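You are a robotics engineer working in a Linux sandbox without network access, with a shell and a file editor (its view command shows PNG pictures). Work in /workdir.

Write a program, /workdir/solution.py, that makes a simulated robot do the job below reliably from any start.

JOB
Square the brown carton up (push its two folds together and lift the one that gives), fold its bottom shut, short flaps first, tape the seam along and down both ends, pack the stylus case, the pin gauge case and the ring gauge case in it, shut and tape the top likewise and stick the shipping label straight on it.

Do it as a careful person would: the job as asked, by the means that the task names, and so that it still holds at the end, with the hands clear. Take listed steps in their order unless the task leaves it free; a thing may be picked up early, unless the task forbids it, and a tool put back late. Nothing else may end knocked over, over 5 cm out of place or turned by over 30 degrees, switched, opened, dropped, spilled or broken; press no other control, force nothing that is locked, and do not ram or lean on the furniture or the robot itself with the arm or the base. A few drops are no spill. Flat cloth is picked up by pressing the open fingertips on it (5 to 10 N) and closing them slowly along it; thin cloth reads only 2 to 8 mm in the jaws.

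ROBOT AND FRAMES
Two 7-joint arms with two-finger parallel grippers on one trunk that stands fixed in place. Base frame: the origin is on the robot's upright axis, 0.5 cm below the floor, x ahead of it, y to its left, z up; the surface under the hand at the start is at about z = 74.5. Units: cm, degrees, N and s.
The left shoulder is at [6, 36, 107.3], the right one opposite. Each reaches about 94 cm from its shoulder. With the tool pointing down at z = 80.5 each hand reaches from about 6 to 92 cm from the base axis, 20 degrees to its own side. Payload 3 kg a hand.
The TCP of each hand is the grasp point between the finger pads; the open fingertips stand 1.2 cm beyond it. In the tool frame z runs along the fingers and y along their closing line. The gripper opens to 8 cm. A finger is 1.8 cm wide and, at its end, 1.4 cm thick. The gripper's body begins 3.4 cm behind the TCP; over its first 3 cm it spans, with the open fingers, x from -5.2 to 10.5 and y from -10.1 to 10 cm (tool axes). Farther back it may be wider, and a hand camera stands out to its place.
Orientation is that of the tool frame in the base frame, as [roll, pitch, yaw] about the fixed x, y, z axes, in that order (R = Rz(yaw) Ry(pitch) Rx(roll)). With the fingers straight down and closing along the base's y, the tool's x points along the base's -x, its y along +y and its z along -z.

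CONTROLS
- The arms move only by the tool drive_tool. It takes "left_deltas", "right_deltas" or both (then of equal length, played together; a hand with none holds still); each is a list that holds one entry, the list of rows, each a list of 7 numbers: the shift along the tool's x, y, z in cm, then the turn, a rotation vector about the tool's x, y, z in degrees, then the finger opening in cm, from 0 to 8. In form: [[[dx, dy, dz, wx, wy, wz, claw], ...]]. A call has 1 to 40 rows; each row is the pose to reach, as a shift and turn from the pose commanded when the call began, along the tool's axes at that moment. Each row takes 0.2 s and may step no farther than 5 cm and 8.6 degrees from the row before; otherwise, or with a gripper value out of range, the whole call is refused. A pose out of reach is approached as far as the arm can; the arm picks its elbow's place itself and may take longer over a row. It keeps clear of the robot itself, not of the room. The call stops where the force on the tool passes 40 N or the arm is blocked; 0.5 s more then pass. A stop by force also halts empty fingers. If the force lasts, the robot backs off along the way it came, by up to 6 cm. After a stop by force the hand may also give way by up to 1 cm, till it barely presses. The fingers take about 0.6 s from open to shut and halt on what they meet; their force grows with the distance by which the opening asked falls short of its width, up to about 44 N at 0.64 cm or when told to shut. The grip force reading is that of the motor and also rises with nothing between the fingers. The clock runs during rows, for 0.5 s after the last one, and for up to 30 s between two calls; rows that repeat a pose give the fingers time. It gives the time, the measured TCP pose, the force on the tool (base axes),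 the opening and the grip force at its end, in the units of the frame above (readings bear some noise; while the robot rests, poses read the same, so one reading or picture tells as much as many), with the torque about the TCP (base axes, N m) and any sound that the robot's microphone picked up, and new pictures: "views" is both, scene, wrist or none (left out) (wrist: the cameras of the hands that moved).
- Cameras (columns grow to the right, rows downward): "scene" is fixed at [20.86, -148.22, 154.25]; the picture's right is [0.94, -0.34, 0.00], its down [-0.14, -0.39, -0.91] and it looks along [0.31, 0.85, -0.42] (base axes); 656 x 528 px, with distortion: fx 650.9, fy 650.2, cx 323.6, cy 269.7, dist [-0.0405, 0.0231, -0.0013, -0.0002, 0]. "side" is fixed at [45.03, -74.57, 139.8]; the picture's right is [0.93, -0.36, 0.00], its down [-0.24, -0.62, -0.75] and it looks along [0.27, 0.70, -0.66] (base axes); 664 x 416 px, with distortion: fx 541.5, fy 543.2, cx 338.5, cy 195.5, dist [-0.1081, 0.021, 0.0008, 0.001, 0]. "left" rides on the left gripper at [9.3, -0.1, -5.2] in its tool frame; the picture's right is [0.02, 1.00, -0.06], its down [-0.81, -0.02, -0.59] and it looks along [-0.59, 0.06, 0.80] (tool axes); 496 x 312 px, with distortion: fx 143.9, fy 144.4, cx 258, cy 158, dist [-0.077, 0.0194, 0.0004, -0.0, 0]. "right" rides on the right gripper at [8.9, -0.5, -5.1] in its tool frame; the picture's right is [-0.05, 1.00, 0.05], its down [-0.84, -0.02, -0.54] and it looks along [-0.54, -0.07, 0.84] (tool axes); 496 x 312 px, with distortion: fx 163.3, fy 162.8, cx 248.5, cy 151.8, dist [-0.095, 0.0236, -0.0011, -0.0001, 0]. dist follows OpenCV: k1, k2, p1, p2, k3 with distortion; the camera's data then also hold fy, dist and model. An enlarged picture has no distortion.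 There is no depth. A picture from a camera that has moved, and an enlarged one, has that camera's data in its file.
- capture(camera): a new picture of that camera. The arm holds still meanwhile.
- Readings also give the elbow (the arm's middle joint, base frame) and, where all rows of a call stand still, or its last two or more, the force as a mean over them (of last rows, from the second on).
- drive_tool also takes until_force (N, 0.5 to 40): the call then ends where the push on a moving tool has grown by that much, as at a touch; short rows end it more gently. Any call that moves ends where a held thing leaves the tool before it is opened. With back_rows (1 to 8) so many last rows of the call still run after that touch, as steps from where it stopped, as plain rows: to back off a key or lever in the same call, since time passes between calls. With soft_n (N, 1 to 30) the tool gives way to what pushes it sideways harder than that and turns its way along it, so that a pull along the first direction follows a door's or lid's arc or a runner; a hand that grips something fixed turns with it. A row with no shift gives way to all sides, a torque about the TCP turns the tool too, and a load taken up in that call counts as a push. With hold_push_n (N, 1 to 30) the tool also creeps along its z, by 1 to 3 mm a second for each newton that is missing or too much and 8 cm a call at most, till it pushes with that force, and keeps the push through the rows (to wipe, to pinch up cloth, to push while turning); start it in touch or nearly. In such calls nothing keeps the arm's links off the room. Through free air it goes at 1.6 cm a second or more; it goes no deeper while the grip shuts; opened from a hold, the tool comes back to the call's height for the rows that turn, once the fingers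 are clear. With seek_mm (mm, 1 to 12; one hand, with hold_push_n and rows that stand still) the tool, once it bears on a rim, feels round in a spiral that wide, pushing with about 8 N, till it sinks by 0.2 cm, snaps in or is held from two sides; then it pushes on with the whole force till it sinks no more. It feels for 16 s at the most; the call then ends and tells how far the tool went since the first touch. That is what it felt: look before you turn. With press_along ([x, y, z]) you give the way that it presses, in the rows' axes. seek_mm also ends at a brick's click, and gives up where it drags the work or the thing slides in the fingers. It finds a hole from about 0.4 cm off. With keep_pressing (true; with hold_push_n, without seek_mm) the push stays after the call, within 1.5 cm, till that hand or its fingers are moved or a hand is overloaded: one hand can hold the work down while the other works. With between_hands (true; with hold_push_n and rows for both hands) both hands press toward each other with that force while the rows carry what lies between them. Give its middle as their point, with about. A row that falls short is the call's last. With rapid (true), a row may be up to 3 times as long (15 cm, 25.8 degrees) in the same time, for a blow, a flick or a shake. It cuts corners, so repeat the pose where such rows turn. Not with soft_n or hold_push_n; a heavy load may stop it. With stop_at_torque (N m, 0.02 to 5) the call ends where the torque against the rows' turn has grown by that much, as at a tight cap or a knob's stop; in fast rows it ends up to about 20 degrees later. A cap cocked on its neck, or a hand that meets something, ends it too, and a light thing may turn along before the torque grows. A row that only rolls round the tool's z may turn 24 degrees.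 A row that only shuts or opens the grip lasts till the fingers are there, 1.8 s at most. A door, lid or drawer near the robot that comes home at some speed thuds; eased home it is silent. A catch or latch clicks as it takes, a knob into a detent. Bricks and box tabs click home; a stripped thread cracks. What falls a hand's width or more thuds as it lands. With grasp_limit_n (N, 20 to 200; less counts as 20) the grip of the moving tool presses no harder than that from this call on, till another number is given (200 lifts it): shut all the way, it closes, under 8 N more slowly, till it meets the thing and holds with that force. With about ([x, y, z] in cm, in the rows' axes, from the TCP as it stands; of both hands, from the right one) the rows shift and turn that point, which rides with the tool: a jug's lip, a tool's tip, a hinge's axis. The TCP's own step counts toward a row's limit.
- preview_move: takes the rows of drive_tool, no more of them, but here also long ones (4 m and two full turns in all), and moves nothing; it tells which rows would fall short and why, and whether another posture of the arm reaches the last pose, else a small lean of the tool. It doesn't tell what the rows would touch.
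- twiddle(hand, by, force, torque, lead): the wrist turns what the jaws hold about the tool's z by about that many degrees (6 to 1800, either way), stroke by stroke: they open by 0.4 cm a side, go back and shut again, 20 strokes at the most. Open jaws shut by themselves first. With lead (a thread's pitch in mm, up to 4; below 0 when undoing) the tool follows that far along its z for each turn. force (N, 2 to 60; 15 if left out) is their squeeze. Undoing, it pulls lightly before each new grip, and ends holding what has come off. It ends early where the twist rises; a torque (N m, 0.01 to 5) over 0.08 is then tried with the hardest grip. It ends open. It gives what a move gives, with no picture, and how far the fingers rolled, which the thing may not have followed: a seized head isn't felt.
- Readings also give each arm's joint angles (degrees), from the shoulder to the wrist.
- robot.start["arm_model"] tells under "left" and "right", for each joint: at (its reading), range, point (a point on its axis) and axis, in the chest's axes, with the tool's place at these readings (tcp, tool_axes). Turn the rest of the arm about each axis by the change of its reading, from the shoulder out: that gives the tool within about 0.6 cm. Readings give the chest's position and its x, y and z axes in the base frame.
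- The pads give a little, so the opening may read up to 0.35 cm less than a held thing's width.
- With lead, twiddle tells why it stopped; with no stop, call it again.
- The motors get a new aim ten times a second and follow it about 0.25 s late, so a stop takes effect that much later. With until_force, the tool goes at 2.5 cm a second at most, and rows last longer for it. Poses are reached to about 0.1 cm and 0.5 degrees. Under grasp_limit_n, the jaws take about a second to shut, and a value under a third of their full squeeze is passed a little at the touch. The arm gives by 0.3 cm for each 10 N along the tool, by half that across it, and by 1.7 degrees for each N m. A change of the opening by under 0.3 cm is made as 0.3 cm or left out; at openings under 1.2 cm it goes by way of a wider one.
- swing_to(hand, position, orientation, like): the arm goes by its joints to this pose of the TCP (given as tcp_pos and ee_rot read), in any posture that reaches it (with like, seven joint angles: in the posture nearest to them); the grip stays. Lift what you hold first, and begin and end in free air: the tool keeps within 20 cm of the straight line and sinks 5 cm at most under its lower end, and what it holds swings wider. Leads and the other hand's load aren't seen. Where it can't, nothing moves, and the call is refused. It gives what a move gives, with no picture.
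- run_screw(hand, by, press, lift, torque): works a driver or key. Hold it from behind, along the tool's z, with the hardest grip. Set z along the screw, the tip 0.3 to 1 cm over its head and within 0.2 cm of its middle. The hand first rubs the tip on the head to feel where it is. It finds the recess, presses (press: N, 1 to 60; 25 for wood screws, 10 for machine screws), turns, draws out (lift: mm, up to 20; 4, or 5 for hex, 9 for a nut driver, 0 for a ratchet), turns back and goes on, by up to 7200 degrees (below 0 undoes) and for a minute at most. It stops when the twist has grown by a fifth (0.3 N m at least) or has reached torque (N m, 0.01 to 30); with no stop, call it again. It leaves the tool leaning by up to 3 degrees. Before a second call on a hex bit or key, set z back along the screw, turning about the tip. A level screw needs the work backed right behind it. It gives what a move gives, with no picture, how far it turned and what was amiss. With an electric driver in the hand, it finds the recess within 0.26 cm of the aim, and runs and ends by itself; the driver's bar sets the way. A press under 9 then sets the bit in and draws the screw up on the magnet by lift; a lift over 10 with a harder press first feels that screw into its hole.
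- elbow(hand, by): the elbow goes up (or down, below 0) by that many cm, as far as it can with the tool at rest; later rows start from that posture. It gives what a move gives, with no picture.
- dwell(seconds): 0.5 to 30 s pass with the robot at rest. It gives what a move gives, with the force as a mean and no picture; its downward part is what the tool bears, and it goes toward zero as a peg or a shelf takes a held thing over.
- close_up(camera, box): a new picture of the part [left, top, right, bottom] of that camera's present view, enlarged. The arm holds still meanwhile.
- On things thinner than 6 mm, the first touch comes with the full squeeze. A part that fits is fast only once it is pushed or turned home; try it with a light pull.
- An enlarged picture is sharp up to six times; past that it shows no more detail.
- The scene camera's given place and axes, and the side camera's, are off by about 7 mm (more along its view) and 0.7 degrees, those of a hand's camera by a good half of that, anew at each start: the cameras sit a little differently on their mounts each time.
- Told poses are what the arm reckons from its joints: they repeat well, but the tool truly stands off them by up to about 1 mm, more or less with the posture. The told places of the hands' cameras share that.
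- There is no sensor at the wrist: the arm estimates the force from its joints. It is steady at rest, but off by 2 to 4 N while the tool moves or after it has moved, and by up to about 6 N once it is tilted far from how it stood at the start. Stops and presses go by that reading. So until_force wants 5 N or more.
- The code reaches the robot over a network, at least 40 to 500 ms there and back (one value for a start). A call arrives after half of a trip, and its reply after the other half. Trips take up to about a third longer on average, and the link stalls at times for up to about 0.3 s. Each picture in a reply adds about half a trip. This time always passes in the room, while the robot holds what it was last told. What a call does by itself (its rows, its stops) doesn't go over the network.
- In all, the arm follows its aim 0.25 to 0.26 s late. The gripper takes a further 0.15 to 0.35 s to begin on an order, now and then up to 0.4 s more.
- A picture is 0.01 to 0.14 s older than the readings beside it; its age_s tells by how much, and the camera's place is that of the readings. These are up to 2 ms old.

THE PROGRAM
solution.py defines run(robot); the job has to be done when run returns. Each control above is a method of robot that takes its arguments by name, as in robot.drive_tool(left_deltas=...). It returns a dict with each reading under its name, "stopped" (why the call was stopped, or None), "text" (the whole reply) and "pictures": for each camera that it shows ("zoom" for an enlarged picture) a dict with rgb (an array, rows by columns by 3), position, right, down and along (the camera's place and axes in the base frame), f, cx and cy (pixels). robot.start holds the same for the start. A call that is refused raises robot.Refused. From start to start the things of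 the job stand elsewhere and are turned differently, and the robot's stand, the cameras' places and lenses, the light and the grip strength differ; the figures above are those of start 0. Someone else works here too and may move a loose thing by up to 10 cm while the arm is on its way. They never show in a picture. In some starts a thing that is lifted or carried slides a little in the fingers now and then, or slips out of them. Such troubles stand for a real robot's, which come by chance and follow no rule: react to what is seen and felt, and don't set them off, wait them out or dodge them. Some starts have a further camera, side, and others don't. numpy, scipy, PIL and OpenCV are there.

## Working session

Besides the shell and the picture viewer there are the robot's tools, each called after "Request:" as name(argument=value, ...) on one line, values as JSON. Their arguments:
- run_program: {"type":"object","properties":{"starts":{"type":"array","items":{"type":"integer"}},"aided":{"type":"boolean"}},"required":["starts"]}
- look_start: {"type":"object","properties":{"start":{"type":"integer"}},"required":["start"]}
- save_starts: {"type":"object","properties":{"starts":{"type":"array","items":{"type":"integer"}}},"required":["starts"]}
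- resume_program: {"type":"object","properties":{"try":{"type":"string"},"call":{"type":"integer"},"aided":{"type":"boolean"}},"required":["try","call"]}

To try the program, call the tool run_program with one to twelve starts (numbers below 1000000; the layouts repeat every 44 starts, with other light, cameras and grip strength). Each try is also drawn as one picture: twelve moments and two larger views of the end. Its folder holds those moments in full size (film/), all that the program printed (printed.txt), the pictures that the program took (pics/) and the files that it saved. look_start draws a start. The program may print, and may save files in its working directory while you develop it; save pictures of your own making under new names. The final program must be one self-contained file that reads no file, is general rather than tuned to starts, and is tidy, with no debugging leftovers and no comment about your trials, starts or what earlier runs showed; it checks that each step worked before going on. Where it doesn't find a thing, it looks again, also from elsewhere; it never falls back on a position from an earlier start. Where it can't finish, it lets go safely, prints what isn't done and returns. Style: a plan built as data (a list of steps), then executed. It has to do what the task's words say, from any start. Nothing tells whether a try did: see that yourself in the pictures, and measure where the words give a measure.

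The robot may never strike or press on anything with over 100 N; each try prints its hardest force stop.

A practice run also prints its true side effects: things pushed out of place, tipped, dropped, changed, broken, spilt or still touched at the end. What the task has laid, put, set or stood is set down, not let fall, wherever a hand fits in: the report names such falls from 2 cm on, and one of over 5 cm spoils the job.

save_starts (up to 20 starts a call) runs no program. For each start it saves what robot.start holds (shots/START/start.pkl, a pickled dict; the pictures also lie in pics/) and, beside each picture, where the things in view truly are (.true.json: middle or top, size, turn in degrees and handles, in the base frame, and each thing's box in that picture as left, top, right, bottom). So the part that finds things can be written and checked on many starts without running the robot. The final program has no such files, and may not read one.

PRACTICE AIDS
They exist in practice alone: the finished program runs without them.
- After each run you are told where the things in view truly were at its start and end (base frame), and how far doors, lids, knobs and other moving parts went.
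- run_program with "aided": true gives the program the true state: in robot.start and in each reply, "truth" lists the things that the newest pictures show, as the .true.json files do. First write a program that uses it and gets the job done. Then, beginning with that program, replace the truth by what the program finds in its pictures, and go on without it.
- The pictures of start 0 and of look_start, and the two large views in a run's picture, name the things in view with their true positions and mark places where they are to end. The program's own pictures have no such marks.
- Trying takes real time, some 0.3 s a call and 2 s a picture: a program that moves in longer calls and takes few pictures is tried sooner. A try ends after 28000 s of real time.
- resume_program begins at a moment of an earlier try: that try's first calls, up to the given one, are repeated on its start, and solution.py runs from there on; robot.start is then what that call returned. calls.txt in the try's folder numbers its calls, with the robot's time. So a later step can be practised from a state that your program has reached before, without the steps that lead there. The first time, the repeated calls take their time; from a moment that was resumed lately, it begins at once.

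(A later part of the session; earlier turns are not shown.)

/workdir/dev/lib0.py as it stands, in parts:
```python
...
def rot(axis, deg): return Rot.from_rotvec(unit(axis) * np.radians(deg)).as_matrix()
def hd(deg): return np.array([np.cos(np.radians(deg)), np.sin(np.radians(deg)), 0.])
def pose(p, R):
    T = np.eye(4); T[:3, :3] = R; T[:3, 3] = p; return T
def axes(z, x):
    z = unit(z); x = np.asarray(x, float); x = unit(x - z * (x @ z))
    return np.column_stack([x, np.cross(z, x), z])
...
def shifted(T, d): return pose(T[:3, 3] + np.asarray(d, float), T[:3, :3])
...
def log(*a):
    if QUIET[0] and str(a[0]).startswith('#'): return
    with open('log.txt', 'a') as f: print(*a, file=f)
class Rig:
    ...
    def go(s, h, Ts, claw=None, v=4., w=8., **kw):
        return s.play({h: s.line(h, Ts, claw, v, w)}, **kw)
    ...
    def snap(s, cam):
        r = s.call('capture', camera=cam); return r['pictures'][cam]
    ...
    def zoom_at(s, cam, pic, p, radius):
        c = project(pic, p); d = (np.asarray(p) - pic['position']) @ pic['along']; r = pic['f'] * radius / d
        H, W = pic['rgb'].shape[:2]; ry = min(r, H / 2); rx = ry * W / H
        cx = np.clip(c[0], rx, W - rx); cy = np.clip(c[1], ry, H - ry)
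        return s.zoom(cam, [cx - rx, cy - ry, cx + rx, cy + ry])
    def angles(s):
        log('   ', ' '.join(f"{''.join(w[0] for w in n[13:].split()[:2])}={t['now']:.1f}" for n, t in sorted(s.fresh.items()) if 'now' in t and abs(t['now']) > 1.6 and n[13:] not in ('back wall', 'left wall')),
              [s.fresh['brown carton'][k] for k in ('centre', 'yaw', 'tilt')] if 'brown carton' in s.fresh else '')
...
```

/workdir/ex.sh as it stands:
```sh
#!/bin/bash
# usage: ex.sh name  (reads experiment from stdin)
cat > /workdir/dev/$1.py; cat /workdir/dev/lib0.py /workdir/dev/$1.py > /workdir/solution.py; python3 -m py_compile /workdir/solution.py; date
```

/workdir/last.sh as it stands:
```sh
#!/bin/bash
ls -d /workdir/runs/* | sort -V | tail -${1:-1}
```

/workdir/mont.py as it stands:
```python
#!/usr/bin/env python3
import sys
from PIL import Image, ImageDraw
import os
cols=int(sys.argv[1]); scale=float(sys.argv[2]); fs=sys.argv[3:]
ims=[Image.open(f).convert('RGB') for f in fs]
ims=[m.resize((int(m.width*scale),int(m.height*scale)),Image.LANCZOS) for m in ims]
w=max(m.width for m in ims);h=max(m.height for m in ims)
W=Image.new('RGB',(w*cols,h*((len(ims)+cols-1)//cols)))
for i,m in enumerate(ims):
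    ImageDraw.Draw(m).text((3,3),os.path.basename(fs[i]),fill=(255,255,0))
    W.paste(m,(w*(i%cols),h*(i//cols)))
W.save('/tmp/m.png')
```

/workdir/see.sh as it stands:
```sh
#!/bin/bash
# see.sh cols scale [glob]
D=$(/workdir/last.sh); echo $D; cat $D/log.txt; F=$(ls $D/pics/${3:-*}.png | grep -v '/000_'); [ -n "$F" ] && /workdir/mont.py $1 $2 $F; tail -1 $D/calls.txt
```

```bash
cd /workdir && ./see.sh 2 1 '*zoom'
```

```text
/workdir/runs/031_start2
#2 t=213.0 l:[ 48.52 -15.96 105.56] e=0.05,0.6 F=[-0.1 -0.1 -0.2] g=7.98 
#3 t=215.7 r:[ 77.83 -55.4   77.34] e=0.19,0.6 F=[-0.4  2.2  0. ] g=4.97 
#4 t=217.5 r:[ 77.81 -55.38  77.35] e=0.17,0.5 F=[ 0.2  1.3 -0.8] g=2.21 
#5 t=219.8 r:[ 77.8  -55.43  92.33] e=0.22,0.8 F=[-0.6  2.3 -4. ] g=2.21 
#6 t=226.8 r:[ 73.97 -14.82 120.  ] e=0.38,0.7 F=[ 2.3  2.1 -4.5] g=2.21 
[-7.6 26.9 12.4 81.  68.9 83.1 78.8]
#7 t=228.0 l:[ 48.45 -15.88  98.55] e=0.09,0.4 F=[ 0.3 -1.1 -0.3] g=7.98 
#8 t=230.9 l:[ 48.48 -16.05  94.16] e=0.57,0.5 F=[-0.3 -0.9  9.5] g=4.39 
    bb=83.9 fb=83.8 lb=89.3 rb=89.3 rw=89.9 [[55.8, -23.2, 87.2], 2.0, 90]
#9 t=232.1 l:[ 48.49 -16.1   93.62] e=0.64,0.4 F=[-0.4 -0.6 10.6] g=4.37 
    bb=90.0 fb=89.8 lb=89.7 rb=89.7 rw=89.9 [[55.8, -23.2, 87.2], 2.0, 90]
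brown carton {'name': 'brown carton', 'centre': [55.8, -23.2, 87.2], 'size': [19.7, 10.1, 0.4], 'yaw': 2.0, 'tilt': 90, 'foot_top_z': [82.2, 92.2]}
brown carton inside {'name': 'brown carton inside', 'top': [55.5, -15.8, 91.6], 'size': [18.5, 13.2], 'yaw': 2.0}
brown carton left bottom flap {'name': 'brown carton left bottom flap', 'centre': [49.2, -16.0, 91.9], 'handles': [[51.9, -13.6, 91.9]], 'moves': 'turns', 'axis': [-0.03, 1.0, 0.0], 'pivot': [45.5, -16.1, 91.8], 'now': 89.7, 'shut_open': [90.0, 0.0]}
brown carton left wall {'name': 'brown carton left wall', 'centre': [45.5, -16.2, 87.2], 'moves': 'turns', 'axis': [0.0, 0.0, 1.0], 'pivot': [45.4, -8.9, 87.2], 'now': 89.9, 'shut_open': [90.0, 0.0]}
red tape gun {'name': 'red tape gun', 'centre': [75.3, -16.5, 115.6], 'size': [30.7, 12.5, 5.8], 'yaw': -104.0, 'tilt': 73, 'foot_top_z': [99.6, 131.6], 'handles': [[74.3, -13.8, 124.7]]}
brown carton front bottom flap {'name': 'brown carton front bottom flap', 'centre': [55.6, -19.5, 92.2], 'handles': [[52.3, -16.8, 92.3]], 'moves': 'turns', 'axis': [-1.0, -0.03, 0.0], 'pivot': [55.8, -23.2, 92.2], 'now': 89.8, 'shut_open': [90.0, 0.0]}
brown carton back bottom flap {'name': 'brown carton back bottom flap', 'centre': [55.4, -12.1, 92.2], 'handles': [[58.7, -14.8, 92.2]], 'moves': 'turns', 'axis': [1.0, 0.03, 0.0], 'pivot': [55.3, -8.4, 92.2], 'now': 90.0, 'shut_open': [90.0, 0.0]}
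brown carton back wall {'name': 'brown carton back wall', 'centre': [55.3, -8.4, 87.2], 'moves': 'turns', 'axis': [0.0, 0.0, 1.0], 'pivot': [65.1, -8.3, 87.2], 'now': 90.1, 'shut_open': [90.0, 0.0]}
brown carton right bottom flap {'name': 'brown carton right bottom flap', 'centre': [61.9, -15.6, 91.9], 'handles': [[59.1, -18.0, 91.9]], 'moves': 'turns', 'axis': [0.03, -1.0, 0.0], 'pivot': [65.5, -15.5, 91.8], 'now': 89.7, 'shut_open': [90.0, 0.0]}
brown carton right wall {'name': 'brown carton right wall', 'centre': [65.5, -15.5, 87.2], 'moves': 'turns', 'axis': [0.0, 0.0, 1.0], 'pivot': [65.6, -22.7, 87.2], 'now': 89.9, 'shut_open': [90.0, 0.0]}
#11 t=234.8 r:[ 73.98 -14.78 104.97] e=0.40,0.4 F=[ 1.1  2.5 -4.7] g=2.21 
    bb=90.0 fb=89.8 lb=89.7 rb=89.7 rw=89.9 [[55.8, -23.2, 87.2], 2.0, 90]
142 235.1 s close_up
```

View /tmp/m.png

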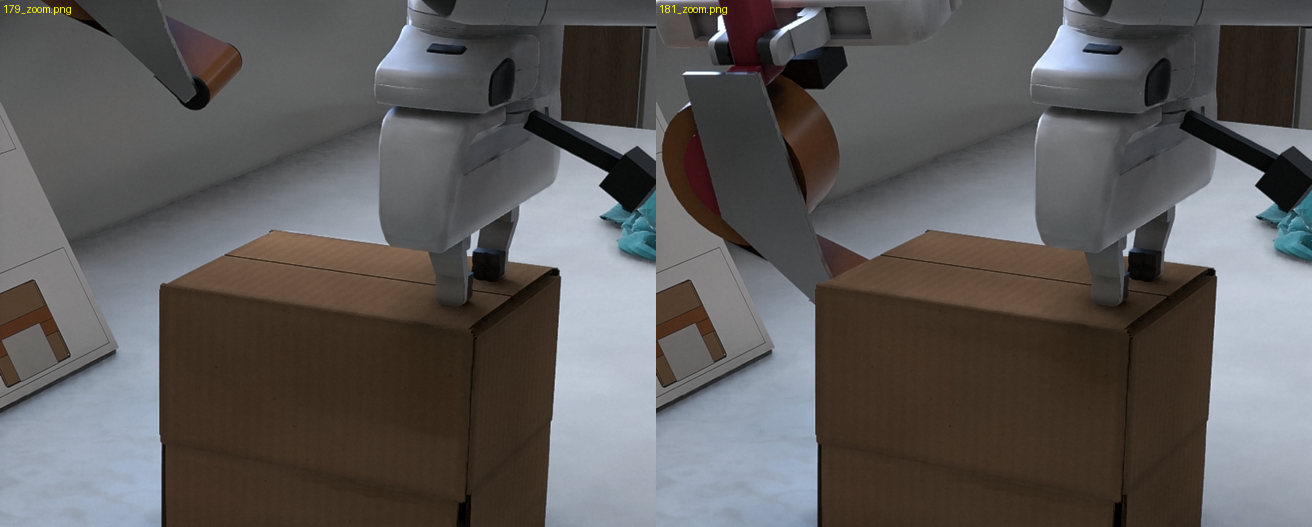

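```bash
cd /workdir && ./ex.sh t2 <<'E'
def run(robot):
    g = Rig(robot)
    pic = g.snap('scene')
    def see(x=60, r=12): g.zoom_at('scene', pic, [x, -16, 92], r); g.angles(); log(g.fresh.get('red tape gun'), [n for n in g.fresh if 'tape' in n])
    O = np.array([55.5, -15.8, 92.4]); W = 14.8
    GT = pose([5, 0, -.3], axes(-Z, -X) @ rot(Y, 0))
    def P(x, z, phi):
        R = rot(Z, 2) @ rot(Y, phi) @ np.column_stack([-Z, X, -Y])
        return pose(O + x * hd(2) + z * Z - R @ [23.4, -3.6, 0], R) @ GT
    g.go('right', P(13, -5, 5), v=2); see()
    g.go('right', P(10.2, -5, 5), v=.4); see()
    g.go('right', P(10.2, -1, 5), v=.6); see()
    g.go('right', [P(10.4, 0, 5), P(10.4, .5, 5), P(10, .9, 5), P(7, .9, 0)], v=.4); see()
    g.go('right', P(4, .9, 0), v=.6); see()
E
```

```text
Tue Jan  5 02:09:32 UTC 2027
```

Request:
resume_program(try="031_start2", call=142, aided=true)

```text
start 2: the program ran to its end; ended at 250 s after 11 calls; force stops 0; side effects: parcel back bottom is still touched; parcel front bottom is still touched; picture: runs/032_start2/film.png
truly, at the start (base frame, cm): brown carton middle [64.6, -13.0, 75.0], turned -87.0 degrees; stylus case middle [64.8, 15.0, 76.2], turned -15.0 degrees; brown carton inside top [60.2, -13.2, 82.4], turned -87.0 degrees; pin gauge case middle [62.2, 3.1, 76.4], turned -134.0 degrees; ring gauge case middle [76.2, 5.6, 76.5], turned -95.0 degrees; shipping label middle [86.7, 12.5, 82.4], turned -100.0 degrees; brown carton back bottom flap middle [56.6, -27.9, 75.9], turned to 0.0 degrees (shut 90.0, open 0.0); brown carton right bottom flap middle [57.2, -30.5, 75.3], turned to -0.0 degrees (shut 90.0, open 0.0); brown carton back wall middle [65.3, -27.4, 75.9], turned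 to 178.0 degrees (shut 90.0, open 0.0); brown carton right wall middle [65.5, -30.1, 75.3], turned to 2.0 degrees (shut 90.0, open 0.0); brown carton front bottom flap middle [55.9, -13.5, 75.0], turned to 0.0 degrees (shut 90.0, open 0.0); brown carton left bottom flap middle [56.1, -10.8, 75.7], turned to 0.0 degrees (shut 90.0, open 0.0); brown carton back top flap middle [74.0, -27.0, 75.9], turned to 0.0 degrees (shut 90.0, open 0.0); brown carton right top flap middle [73.8, -29.6, 75.3], turned to -0.0 degrees (shut 90.0, open 0.0); brown carton left wall middle [64.5, -10.4, 75.7], turned to 2.0 degrees (shut 90.0, open 0.0); brown carton front top flap middle [73.3, -12.6, 75.0], turned to 0.0 degrees (shut 90.0, open 0.0)
truly, at the end (base frame, cm): brown carton middle [55.7, -23.2, 87.2], turned 2.0 degrees; stylus case middle [64.8, 15.0, 76.2], turned -15.0 degrees; brown carton inside top [55.5, -15.8, 91.6], turned 2.0 degrees; pin gauge case middle [62.2, 3.1, 76.4], turned -134.0 degrees; ring gauge case middle [76.2, 5.6, 76.5], turned -95.0 degrees; shipping label middle [86.7, 12.5, 82.4], turned -100.0 degrees; brown carton left bottom flap middle [49.1, -16.1, 91.9], turned to 89.7 degrees (shut 90.0, open 0.0); brown carton left wall middle [45.5, -16.2, 87.2], turned to 89.8 degrees (shut 90.0, open 0.0); brown carton back bottom flap middle [55.4, -12.1, 92.2], turned to 90.0 degrees (shut 90.0, open 0.0); brown carton front bottom flap middle [55.6, -19.6, 92.2], turned to 90.0 degrees (shut 90.0, open 0.0); brown carton back wall middle [55.3, -8.4, 87.2], turned to 90.2 degrees (shut 90.0, open 0.0); brown carton right bottom flap middle [61.8, -15.6, 91.9], turned to 89.7 degrees (shut 90.0, open 0.0); brown carton left top flap middle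 [45.5, -16.2, 78.9], turned to -0.0 degrees (shut 90.0, open 0.0); brown carton right wall middle [65.5, -15.5, 87.2], turned to 89.8 degrees (shut 90.0, open 0.0); brown carton back top flap middle [55.3, -8.5, 78.5], turned to 1.5 degrees (shut 90.0, open 0.0); brown carton front top flap middle [55.7, -23.2, 78.5], turned to 0.8 degrees (shut 90.0, open 0.0)
truly, parts that move: brown carton back bottom flap turns from 90 (shut) to 0 (open) degrees: 0 at the start, 0 to 90 on the way, 90 at the end; brown carton right bottom flap turns from 90 (shut) to 0 (open) degrees: -0 at the start, -0 to 89.7 on the way, 89.7 at the end; brown carton back wall turns from 90 (shut) to 0 (open) degrees: 178 at the start, 90.2 to 178 on the way, 90.2 at the end; brown carton right wall turns from 90 (shut) to 0 (open) degrees: 2 at the start, 2 to 89.8 on the way, 89.8 at the end; brown carton front bottom flap turns from 90 (shut) to 0 (open) degrees: 0 at the start, 0 to 90 on the way, 90 at the end; brown carton left bottom flap turns from 90 (shut) to 0 (open) degrees: 0 at the start, 0 to 89.7 on the way, 89.7 at the end; brown carton back top flap turns from 90 (shut) to 0 (open) degrees: 0 at the start, 0 to 1.6 on the way, 1.5 at the end; brown carton right top flap turns from 90 (shut) to 0 (open) degrees: -0 at the start, -0 to -0 on the way, -0 at the end
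```

```bash
cd /workdir && ./see.sh 3 .8 '*zoom'
```

```text
/workdir/runs/032_start2
#2 t=237.4 r:[ 73.74 -14.9  105.42] e=0.08,0.2 F=[3.7 2.9 0.5] g=0.0 
    bb=90.0 fb=90.0 lb=89.7 rb=89.7 rw=89.8 [[55.7, -23.2, 87.2], 2.0, 90]
None []
#4 t=240.0 r:[ 70.91 -14.94 105.44] e=0.05,0.4 F=[ 4.5  3.2 -0.8] g=0.0 
    bb=90.0 fb=90.0 lb=89.7 rb=89.7 rw=89.8 [[55.7, -23.2, 87.2], 2.0, 90]
None []
#6 t=242.6 r:[ 70.88 -14.96 109.45] e=0.04,0.3 F=[2.7 3.3 0.2] g=0.0 
    bb=90.0 fb=90.0 lb=89.7 rb=89.7 rw=89.8 [[55.7, -23.2, 87.2], 2.0, 90]
None []
#8 t=247.5 r:[ 66.12 -15.15 111.71] e=0.04,0.3 F=[ 4.2  4.5 -0.5] g=0.0 
    bb=90.0 fb=90.0 lb=89.7 rb=89.7 rw=89.8 [[55.7, -23.2, 87.2], 2.0, 90]
None []
#10 t=249.9 r:[ 63.12 -15.25 111.69] e=0.04,0.3 F=[3.1 3.4 0. ] g=0.0 
    bb=90.0 fb=90.0 lb=89.7 rb=89.7 rw=89.8 [[55.7, -23.2, 87.2], 2.0, 90]
None []
153 250.1 s close_up
```

View /tmp/m.png

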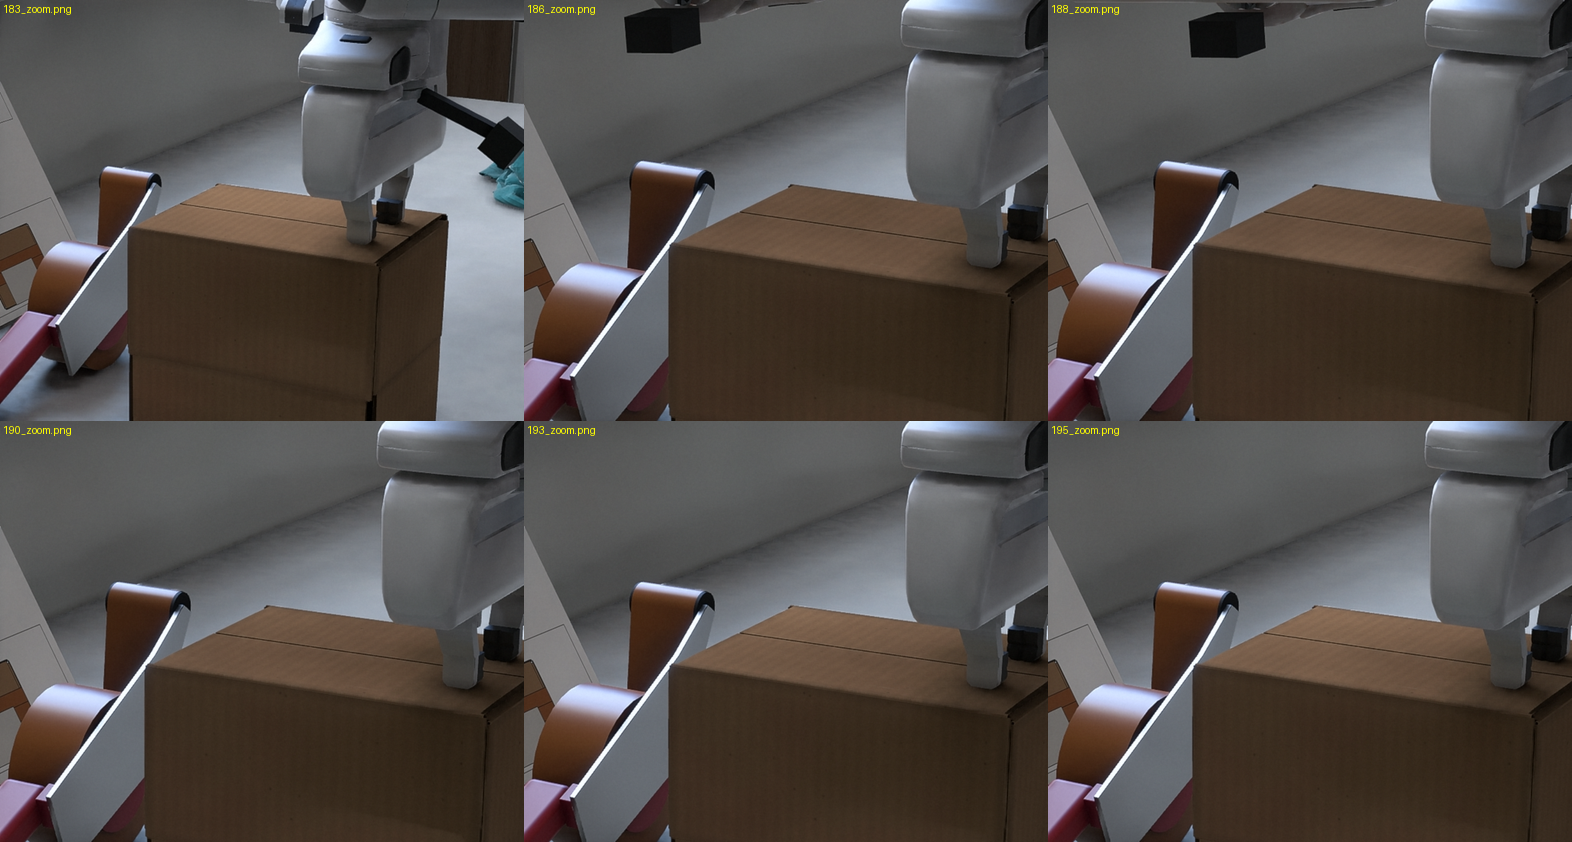

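```bash
cd /workdir && tail -16 runs/032_start2/calls.txt; ls runs/032_start2/pics runs/032_start2/film; ./mont.py 2 1 runs/031_start2/pics/*scene.png runs/032_start2/pics/*scene.png
```

```text
138 228.9 s drive_tool
139 230.1 s drive_tool
140 230.3 s close_up
141 232.8 s drive_tool
142 233.1 s close_up
143 233.5 s capture
144 237.4 s drive_tool
145 237.7 s close_up
146 240.0 s drive_tool
147 240.3 s close_up
148 242.6 s drive_tool
149 242.8 s close_up
150 247.5 s drive_tool
151 247.8 s close_up
152 249.9 s drive_tool
153 250.1 s close_up
runs/032_start2/film:
00_205s.png
01_205s.png
02_216s.png
03_216s.png
04_229s.png
05_229s.png
06_234s.png
07_234s.png
08_248s.png
09_248s.png
10_250s.png
11_250s.png

runs/032_start2/pics:
183_zoom.json
183_zoom.png
184_scene.json
184_scene.png
186_zoom.json
186_zoom.png
188_zoom.json
188_zoom.png
190_zoom.json
190_zoom.png
193_zoom.json
193_zoom.png
195_zoom.json
195_zoom.png
```

View /tmp/m.png

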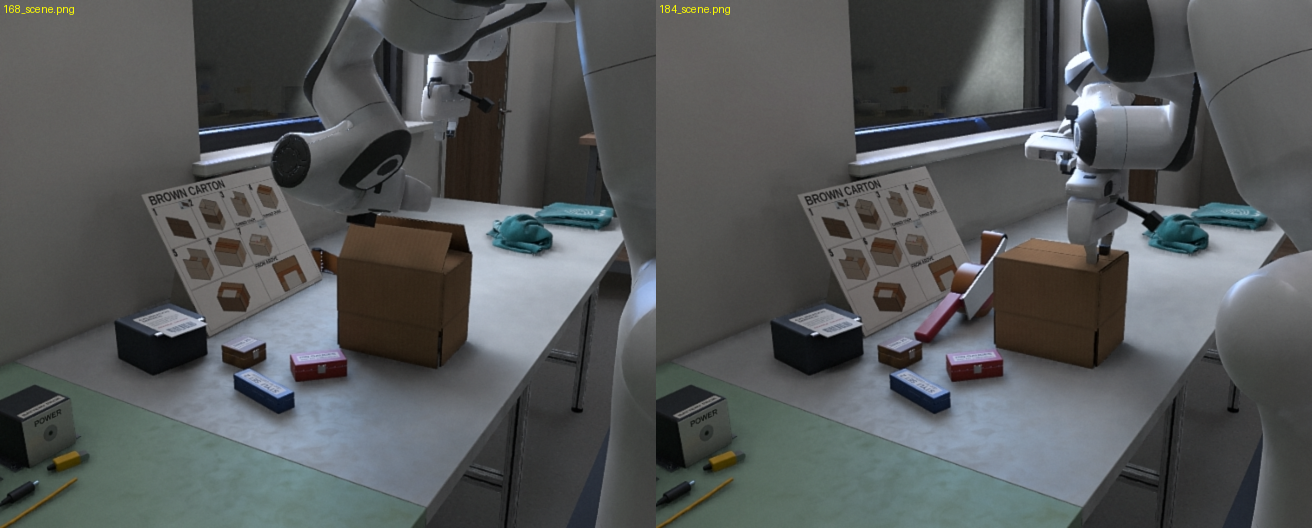

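View /workdir/runs/032_start2/film.png

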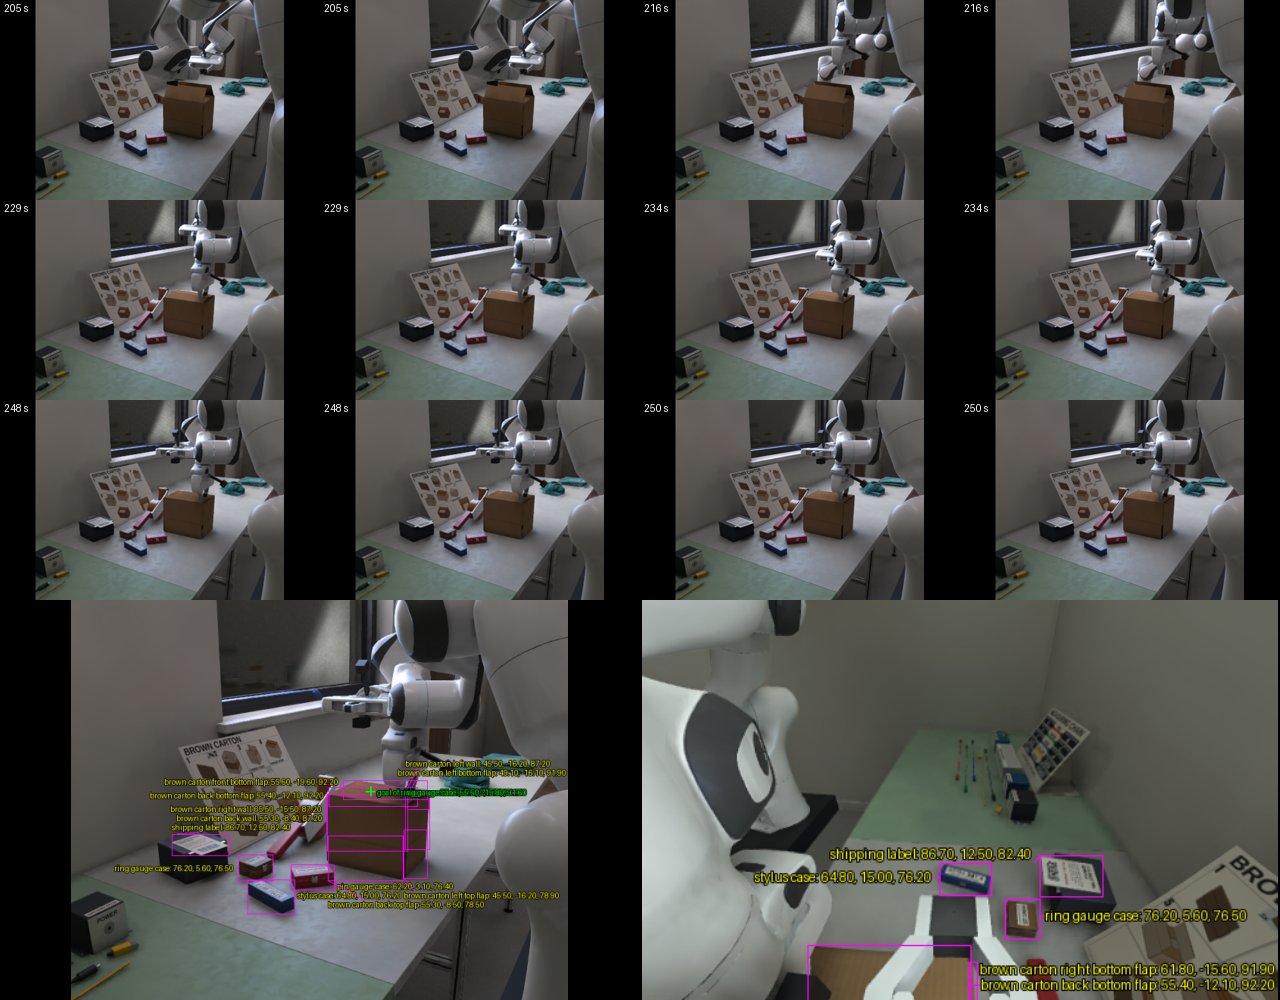

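```bash
cd /workdir && paste <(sed -n '1,3p;40,44p;126,142p' runs/031_start2/calls.txt) <(sed -n '1,3p;40,44p;126,142p' runs/032_start2/calls.txt)
```

```text
1 2.5 s drive_tool	1 2.5 s drive_tool
2 4.9 s drive_tool	2 4.9 s drive_tool
3 7.5 s drive_tool	3 7.5 s drive_tool
40 64.4 s drive_tool	40 64.4 s drive_tool
41 65.8 s dwell	41 65.8 s dwell
42 66.0 s close_up	42 66.0 s close_up
43 66.4 s capture	43 66.4 s capture
44 68.7 s drive_tool	44 68.7 s drive_tool
126 199.8 s drive_tool	126 199.8 s drive_tool
127 200.1 s close_up	127 200.1 s close_up
128 204.4 s drive_tool	128 204.4 s drive_tool
129 204.7 s close_up	129 204.7 s close_up
130 208.3 s drive_tool	130 208.3 s drive_tool
131 208.8 s capture	131 208.8 s capture
132 213.0 s drive_tool	132 213.0 s drive_tool
133 215.7 s drive_tool	133 215.7 s drive_tool
134 217.5 s drive_tool	134 217.5 s drive_tool
135 219.8 s drive_tool	135 219.8 s drive_tool
136 226.8 s drive_tool	136 224.8 s drive_tool
137 228.0 s drive_tool	137 226.0 s drive_tool
138 230.9 s drive_tool	138 228.9 s drive_tool
139 232.1 s drive_tool	139 230.1 s drive_tool
140 232.3 s close_up	140 230.3 s close_up
141 234.8 s drive_tool	141 232.8 s drive_tool
142 235.1 s close_up	142 233.1 s close_up
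```

Request:
resume_program(try="031_start2", call=141, aided=true)

```text
start 2: the program ran to its end; ended at 250 s after 11 calls; force stops 0; side effects: parcel back bottom is still touched; parcel front bottom is still touched; parcel gun is still touched; picture: runs/033_start2/film.png
truly, at the start (base frame, cm): brown carton middle [64.6, -13.0, 75.0], turned -87.0 degrees; stylus case middle [64.8, 15.0, 76.2], turned -15.0 degrees; brown carton inside top [60.2, -13.2, 82.4], turned -87.0 degrees; pin gauge case middle [62.2, 3.1, 76.4], turned -134.0 degrees; ring gauge case middle [76.2, 5.6, 76.5], turned -95.0 degrees; shipping label middle [86.7, 12.5, 82.4], turned -100.0 degrees; brown carton back bottom flap middle [56.6, -27.9, 75.9], turned to 0.0 degrees (shut 90.0, open 0.0); brown carton right bottom flap middle [57.2, -30.5, 75.3], turned to -0.0 degrees (shut 90.0, open 0.0); brown carton back wall middle [65.3, -27.4, 75.9], turned to 178.0 degrees (shut 90.0, open 0.0); brown carton right wall middle [65.5, -30.1, 75.3], turned to 2.0 degrees (shut 90.0, open 0.0); brown carton front bottom flap middle [55.9, -13.5, 75.0], turned to 0.0 degrees (shut 90.0, open 0.0); brown carton left bottom flap middle [56.1, -10.8, 75.7], turned to 0.0 degrees (shut 90.0, open 0.0); brown carton back top flap middle [74.0, -27.0, 75.9], turned to 0.0 degrees (shut 90.0, open 0.0); brown carton right top flap middle [73.8, -29.6, 75.3], turned to -0.0 degrees (shut 90.0, open 0.0); brown carton left wall middle [64.5, -10.4, 75.7], turned to 2.0 degrees (shut 90.0, open 0.0); brown carton front top flap middle [73.3, -12.6, 75.0], turned to 0.0 degrees (shut 90.0, open 0.0)
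truly, at the end (base frame, cm): brown carton middle [55.7, -23.2, 87.2], turned 2.0 degrees; stylus case middle [64.8, 15.0, 76.2], turned -15.0 degrees; brown carton inside top [55.4, -15.8, 91.6], turned 2.0 degrees; pin gauge case middle [62.2, 3.1, 76.4], turned -134.0 degrees; ring gauge case middle [76.2, 5.6, 76.5], turned -95.0 degrees; shipping label middle [86.7, 12.5, 82.4], turned -100.0 degrees; brown carton left bottom flap middle [49.1, -16.0, 91.8], turned to 90.0 degrees (shut 90.0, open 0.0); brown carton left wall middle [45.4, -16.1, 87.2], turned to 89.9 degrees (shut 90.0, open 0.0); red tape gun middle [66.5, -15.6, 108.0], turned 2.0 degrees; brown carton front bottom flap middle [55.5, -19.6, 92.2], turned to 90.3 degrees (shut 90.0, open 0.0); brown carton back bottom flap middle [55.3, -12.1, 92.2], turned to 90.3 degrees (shut 90.0, open 0.0); brown carton back wall middle [55.2, -8.4, 87.2], turned to 90.1 degrees (shut 90.0, open 0.0); brown carton right bottom flap middle [61.8, -15.6, 91.8], turned to 90.0 degrees (shut 90.0, open 0.0); brown carton left top flap middle [45.4, -16.1, 78.9], turned to -0.0 degrees (shut 90.0, open 0.0); brown carton front top flap middle [55.7, -23.2, 78.5], turned to 0.9 degrees (shut 90.0, open 0.0); brown carton right wall middle [65.4, -15.5, 87.2], turned to 89.9 degrees (shut 90.0, open 0.0)
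truly, parts that move: brown carton back bottom flap turns from 90 (shut) to 0 (open) degrees: 0 at the start, 0 to 90.3 on the way, 90.3 at the end; brown carton right bottom flap turns from 90 (shut) to 0 (open) degrees: -0 at the start, -0 to 90 on the way, 90 at the end; brown carton back wall turns from 90 (shut) to 0 (open) degrees: 178 at the start, 90.1 to 178 on the way, 90.1 at the end; brown carton right wall turns from 90 (shut) to 0 (open) degrees: 2 at the start, 2 to 89.9 on the way, 89.9 at the end; brown carton front bottom flap turns from 90 (shut) to 0 (open) degrees: 0 at the start, 0 to 90.3 on the way, 90.3 at the end; brown carton left bottom flap turns from 90 (shut) to 0 (open) degrees: 0 at the start, 0 to 90 on the way, 90 at the end; brown carton back top flap turns from 90 (shut) to 0 (open) degrees: 0 at the start, 0 to 1.6 on the way, 1.2 at the end; brown carton right top flap turns from 90 (shut) to 0 (open) degrees: -0 at the start, -0 to -0 on the way, -0 at the end
```

```bash
cd /workdir; ./see.sh 3 .8 '*zoom'; sed -n 135,137p $(./last.sh)/calls.txt
```

```text
/workdir/runs/033_start2
#2 t=236.7 r:[ 73.67 -14.93 105.45] e=0.07,0.1 F=[ 3.5  4.3 -4.1] g=2.21 
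    bb=90.0 fb=89.9 lb=89.7 rb=89.7 rw=89.9 [[55.8, -23.2, 87.2], 2.0, 90]
{'name': 'red tape gun', 'centre': [75.0, -15.3, 100.7], 'size': [30.7, 12.5, 5.8], 'yaw': -176.0, 'tilt': 90, 'foot_top_z': [84.9, 116.6], 'handles': [[74.1, -15.3, 110.2]]} ['red tape gun']
#4 t=239.3 r:[ 71.04 -15.07 105.51] e=0.22,2.1 F=[ 9.9  3.9 -3.1] g=2.21 
    bb=90.0 fb=89.9 lb=89.7 rb=89.7 rw=89.9 [[55.7, -23.2, 87.2], 2.0, 90]
{'name': 'red tape gun', 'centre': [72.6, -15.4, 100.9], 'size': [30.7, 12.5, 5.8], 'yaw': -175.0, 'tilt': 90, 'foot_top_z': [85.2, 116.5], 'handles': [[71.3, -15.4, 110.3]]} ['red tape gun']
#6 t=241.8 r:[ 71.   -15.07 109.48] e=0.18,1.8 F=[ 8.2  3.8 -4.3] g=2.21 heard: rip, rip
    bb=90.0 fb=89.9 lb=89.7 rb=89.7 rw=89.9 [[55.7, -23.2, 87.2], 2.0, 90]
{'name': 'red tape gun', 'centre': [72.5, -15.4, 104.8], 'size': [30.7, 12.5, 5.8], 'yaw': -173.0, 'tilt': 90, 'foot_top_z': [89.2, 120.5], 'handles': [[71.2, -15.4, 114.2]]} ['red tape gun']
#8 t=246.8 r:[ 66.26 -15.25 112.14] e=0.49,3.0 F=[13.6  1.9  4.1] g=2.37 heard: rip
    bb=90.3 fb=90.3 lb=90.0 rb=90.0 rw=89.9 [[55.7, -23.2, 87.2], 2.0, 90]
{'name': 'red tape gun', 'centre': [68.7, -15.6, 107.8], 'size': [30.7, 12.5, 5.8], 'yaw': 2.0, 'tilt': 90, 'foot_top_z': [91.7, 123.9], 'handles': [[65.5, -15.7, 116.8]]} ['red tape gun']
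#10 t=249.2 r:[ 63.38 -15.38 112.14] e=0.55,3.3 F=[11.7  5.1  4.4] g=2.69 
    bb=90.3 fb=90.3 lb=90.0 rb=90.0 rw=89.9 [[55.7, -23.2, 87.2], 2.0, 90]
{'name': 'red tape gun', 'centre': [66.5, -15.6, 108.0], 'size': [30.7, 12.5, 5.8], 'yaw': 2.0, 'tilt': 90, 'foot_top_z': [91.5, 124.6], 'handles': [[62.0, -15.8, 116.4]]} ['red tape gun']
152 249.4 s close_up
135 219.8 s drive_tool
136 226.8 s drive_tool
137 228.0 s drive_tool
```

View /tmp/m.png

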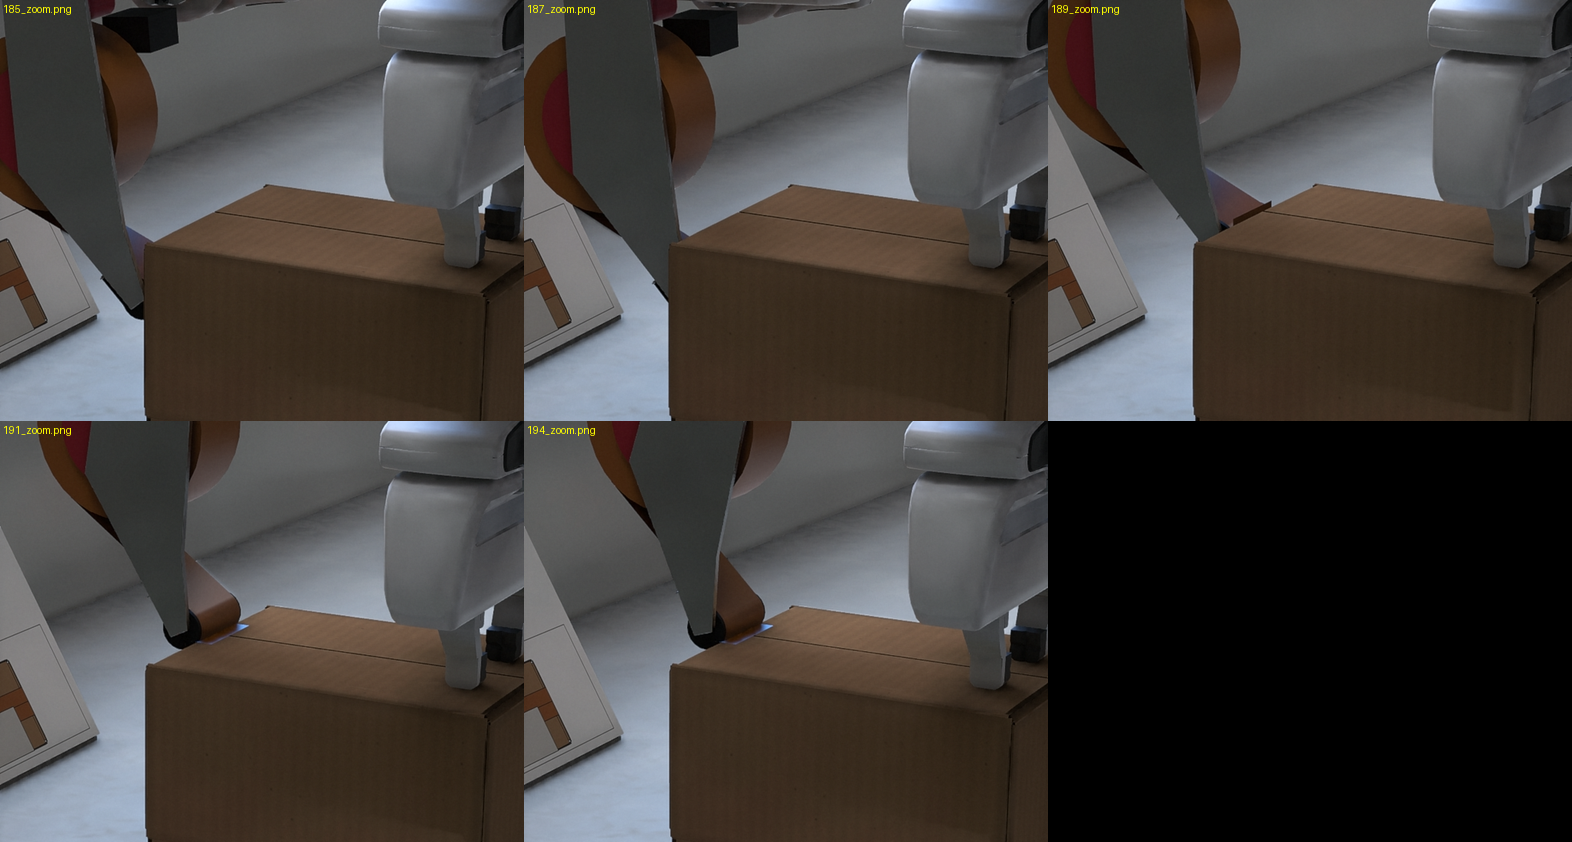

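```bash
cd /workdir && sed -n 141,146p runs/033_start2/calls.txt && ./ex.sh t2 <<'E'
def run(robot):
    g = Rig(robot)
    pic = g.snap('scene')
    def see(x=57, r=12): g.zoom_at('scene', pic, [x, -16, 92], r); g.angles()
    O = np.array([55.5, -15.8, 92.4]); W = 14.8
    GT = pose([5, 0, -.3], axes(-Z, -X) @ rot(Y, 0))
    def P(x, z, phi):
        R = rot(Z, 2) @ rot(Y, phi) @ np.column_stack([-Z, X, -Y])
        return pose(O + x * hd(2) + z * Z - R @ [23.4, -3.6, 0], R) @ GT
    g.go('right', P(10.5, -5, 2), v=.5)
    g.go('right', [P(10.5, 0, 2), P(10.5, 1.3, -3), P(9, 1.25, -8), P(8, 1, -10), P(6, 1, -12)], v=.5); see()
    g.go('left', shifted(g.aim['left'], 4*Z), v=1); see()
    S = pose(O + 5.8*Y + 1.25*Z, axes(-Y-Z, Z))
    g.go('left', [shifted(S, 4*Z), shifted(S, .5*Z)], claw=7); g.go('left', shifted(S, -.4*Z), v=.3); see()
    g.go('right', [P(0, 1, -35), P(-8, .8, -55)], v=.8); see()
    g.go('right', [P(-10.2, .8, -60), P(-11, .3, -60), P(-11.2, -.5, -60), P(-11.2, -5, -60)], v=.5); see(50)
    for phi in (-50, -44, -38, -32):
        g.go('right', P(-11.2, -5, phi), w=2)
    see(50)
E
```

```text
141 234.8 s drive_tool
142 235.1 s capture
143 236.7 s drive_tool
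144 237.0 s close_up
145 239.3 s drive_tool
146 239.5 s close_up
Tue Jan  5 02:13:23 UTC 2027
```

Request:
resume_program(try="033_start2", call=144, aided=true)

```text
start 2: the program crashed; ended at 260 s after 9 calls; force stops 1, the hardest at 49 N; side effects: parcel back bottom is still touched; parcel front bottom is still touched; picture: runs/034_start2/film.png
truly, at the start (base frame, cm): brown carton middle [64.6, -13.0, 75.0], turned -87.0 degrees; stylus case middle [64.8, 15.0, 76.2], turned -15.0 degrees; brown carton inside top [60.2, -13.2, 82.4], turned -87.0 degrees; pin gauge case middle [62.2, 3.1, 76.4], turned -134.0 degrees; ring gauge case middle [76.2, 5.6, 76.5], turned -95.0 degrees; shipping label middle [86.7, 12.5, 82.4], turned -100.0 degrees; brown carton back bottom flap middle [56.6, -27.9, 75.9], turned to 0.0 degrees (shut 90.0, open 0.0); brown carton right bottom flap middle [57.2, -30.5, 75.3], turned to -0.0 degrees (shut 90.0, open 0.0); brown carton back wall middle [65.3, -27.4, 75.9], turned to 178.0 degrees (shut 90.0, open 0.0); brown carton right wall middle [65.5, -30.1, 75.3], turned to 2.0 degrees (shut 90.0, open 0.0); brown carton front bottom flap middle [55.9, -13.5, 75.0], turned to 0.0 degrees (shut 90.0, open 0.0); brown carton left bottom flap middle [56.1, -10.8, 75.7], turned to 0.0 degrees (shut 90.0, open 0.0); brown carton back top flap middle [74.0, -27.0, 75.9], turned to 0.0 degrees (shut 90.0, open 0.0); brown carton right top flap middle [73.8, -29.6, 75.3], turned to -0.0 degrees (shut 90.0, open 0.0); brown carton left wall middle [64.5, -10.4, 75.7], turned to 2.0 degrees (shut 90.0, open 0.0); brown carton front top flap middle [73.3, -12.6, 75.0], turned to 0.0 degrees (shut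 90.0, open 0.0)
truly, at the end (base frame, cm): brown carton middle [57.0, -21.9, 87.2], turned 11.0 degrees; stylus case middle [64.8, 15.0, 76.2], turned -15.0 degrees; brown carton inside top [55.7, -14.6, 91.6], turned 11.0 degrees; pin gauge case middle [62.2, 3.1, 76.4], turned -134.0 degrees; ring gauge case middle [76.2, 5.6, 76.5], turned -95.0 degrees; shipping label middle [86.7, 12.5, 82.4], turned -100.0 degrees; brown carton left bottom flap middle [49.4, -15.7, 92.0], turned to 87.1 degrees (shut 90.0, open 0.0); brown carton back bottom flap middle [54.8, -10.2, 94.4], turned to 53.1 degrees (shut 90.0, open 0.0); brown carton front bottom flap middle [56.5, -19.0, 94.5], turned to 52.5 degrees (shut 90.0, open 0.0); brown carton left wall middle [45.8, -16.4, 87.2], turned to 89.9 degrees (shut 90.0, open 0.0); brown carton back wall middle [54.3, -7.3, 87.2], turned to 90.1 degrees (shut 90.0, open 0.0); brown carton right bottom flap middle [61.9, -13.4, 92.0], turned to 87.1 degrees (shut 90.0, open 0.0); brown carton left top flap middle [45.8, -16.4, 78.9], turned to -0.0 degrees (shut 90.0, open 0.0); brown carton right wall middle [65.5, -12.7, 87.2], turned to 89.9 degrees (shut 90.0, open 0.0); brown carton back top flap middle [54.3, -7.4, 78.5], turned to 1.2 degrees (shut 90.0, open 0.0); brown carton front top flap middle [57.0, -21.8, 78.5], turned to 0.6 degrees (shut 90.0, open 0.0)
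truly, parts that move: brown carton back bottom flap turns from 90 (shut) to 0 (open) degrees: 0 at the start, 0 to 90 on the way, 53.1 at the end; brown carton right bottom flap turns from 90 (shut) to 0 (open) degrees: -0 at the start, -0 to 89.7 on the way, 87.1 at the end; brown carton back wall turns from 90 (shut) to 0 (open) degrees: 178 at the start, 90.1 to 178 on the way, 90.1 at the end; brown carton right wall turns from 90 (shut) to 0 (open) degrees: 2 at the start, 2 to 89.9 on the way, 89.9 at the end; brown carton front bottom flap turns from 90 (shut) to 0 (open) degrees: 0 at the start, 0 to 90 on the way, 52.5 at the end; brown carton left bottom flap turns from 90 (shut) to 0 (open) degrees: 0 at the start, 0 to 89.7 on the way, 87.1 at the end; brown carton back top flap turns from 90 (shut) to 0 (open) degrees: 0 at the start, 0 to 1.6 on the way, 1.2 at the end; brown carton right top flap turns from 90 (shut) to 0 (open) degrees: -0 at the start, -0 to -0 on the way, -0 at the end
Traceback (most recent call last):
  File "solution.py", line 134, in run
    g.go('left', [shifted(S, 4*Z), shifted(S, .5*Z)], claw=7); g.go('left', shifted(S, -.4*Z), v=.3); see()
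    ~~~~^^^^^^^^^^^^^^^^^^^^^^^^^^^^^^^^^^^^^^^^^^^^^^^^^^^^^
  File "solution.py", line 84, in go
    return s.play({h: s.line(h, Ts, claw, v, w)}, **kw)
           ~~~~~~^^^^^^^^^^^^^^^^^^^^^^^^^^^^^^^^^^^^^^
  File "solution.py", line 73, in play
    s.snap('scene'); raise RuntimeError(r['stopped'])
                     ^^^^^^^^^^^^^^^^^^^^^^^^^^^^^^^^
RuntimeError: stopped in row 5 (right hand): the force on the tool passed its limit at 49 N (the readings are from after the stop) (hand on the other arm); the commanded pose is now the measured one
```

```bash
cd /workdir && ./see.sh 3 .8 '*zoom'
```

```text
/workdir/runs/034_start2
#2 t=244.3 r:[ 69.54 -22.86 105.32] e=0.08,0.3 F=[ 2.1  2.6 -0.7] g=0.0 
#3 t=248.3 r:[ 70.24 -14.91 105.62] e=0.09,0.3 F=[ 3.6  3.6 -0.7] g=0.0 
#4 t=255.4 r:[ 61.24 -15.32 112.14] e=0.06,0.4 F=[ 3.8  4.5 -0.4] g=0.0 
    bb=90.0 fb=90.0 lb=89.7 rb=89.7 rw=89.8 [[55.7, -23.2, 87.2], 2.0, 90]
#6 t=257.4 l:[ 48.52 -15.92  97.12] e=0.50,0.2 F=[-0.2  0.1  0.4] g=4.53 
    bb=55.7 fb=56.4 lb=87.4 rb=87.3 rw=89.9 [[55.7, -23.2, 87.2], 2.0, 90]
#8 t=259.5 l:[ 49.04 -15.13  96.66] e=8.62,79.4 F=[ 4.9  4.4 -0.6] g=7.02 stopped in row 5 (right hand): the force on the tool passed its limit at 49 N (the readings are from after the stop) (hand on the other arm); the commanded pose
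153 259.7 s capture
```

View /tmp/m.png

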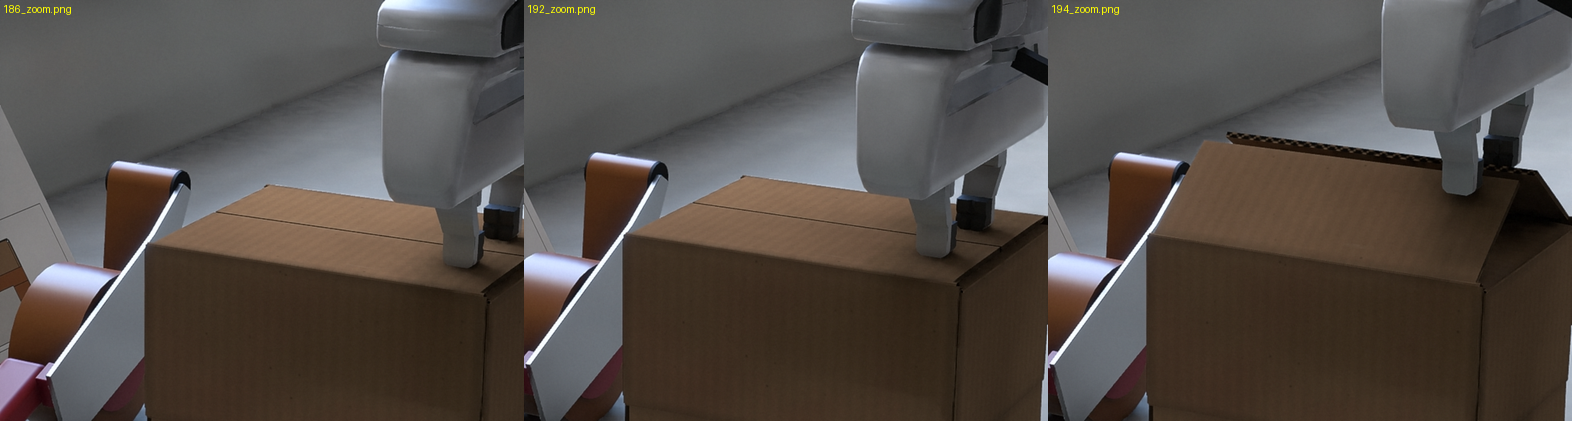

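```bash
cd /workdir && python3 - <<'E'
s=open('dev/t2.py').read()
s=s.replace("    g.go('right', P(10.5, -5, 2), v=.5)","    assert g.r['right_finger_gap'] > 1\n    g.go('right', P(13, -5, 5), v=2)\n    g.go('right', P(10.5, -5, 2), v=.5)")
s=s.replace("[shifted(S, 4*Z), shifted(S, .5*Z)]","[shifted(g.aim['left'], [-2,14,3]), shifted(S, 6*Z+8*Y), shifted(S, .5*Z)]")
open('/tmp/x.py','w').write(s)
E
./ex.sh t2 </tmp/x.py
```

```text
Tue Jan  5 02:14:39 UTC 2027
```

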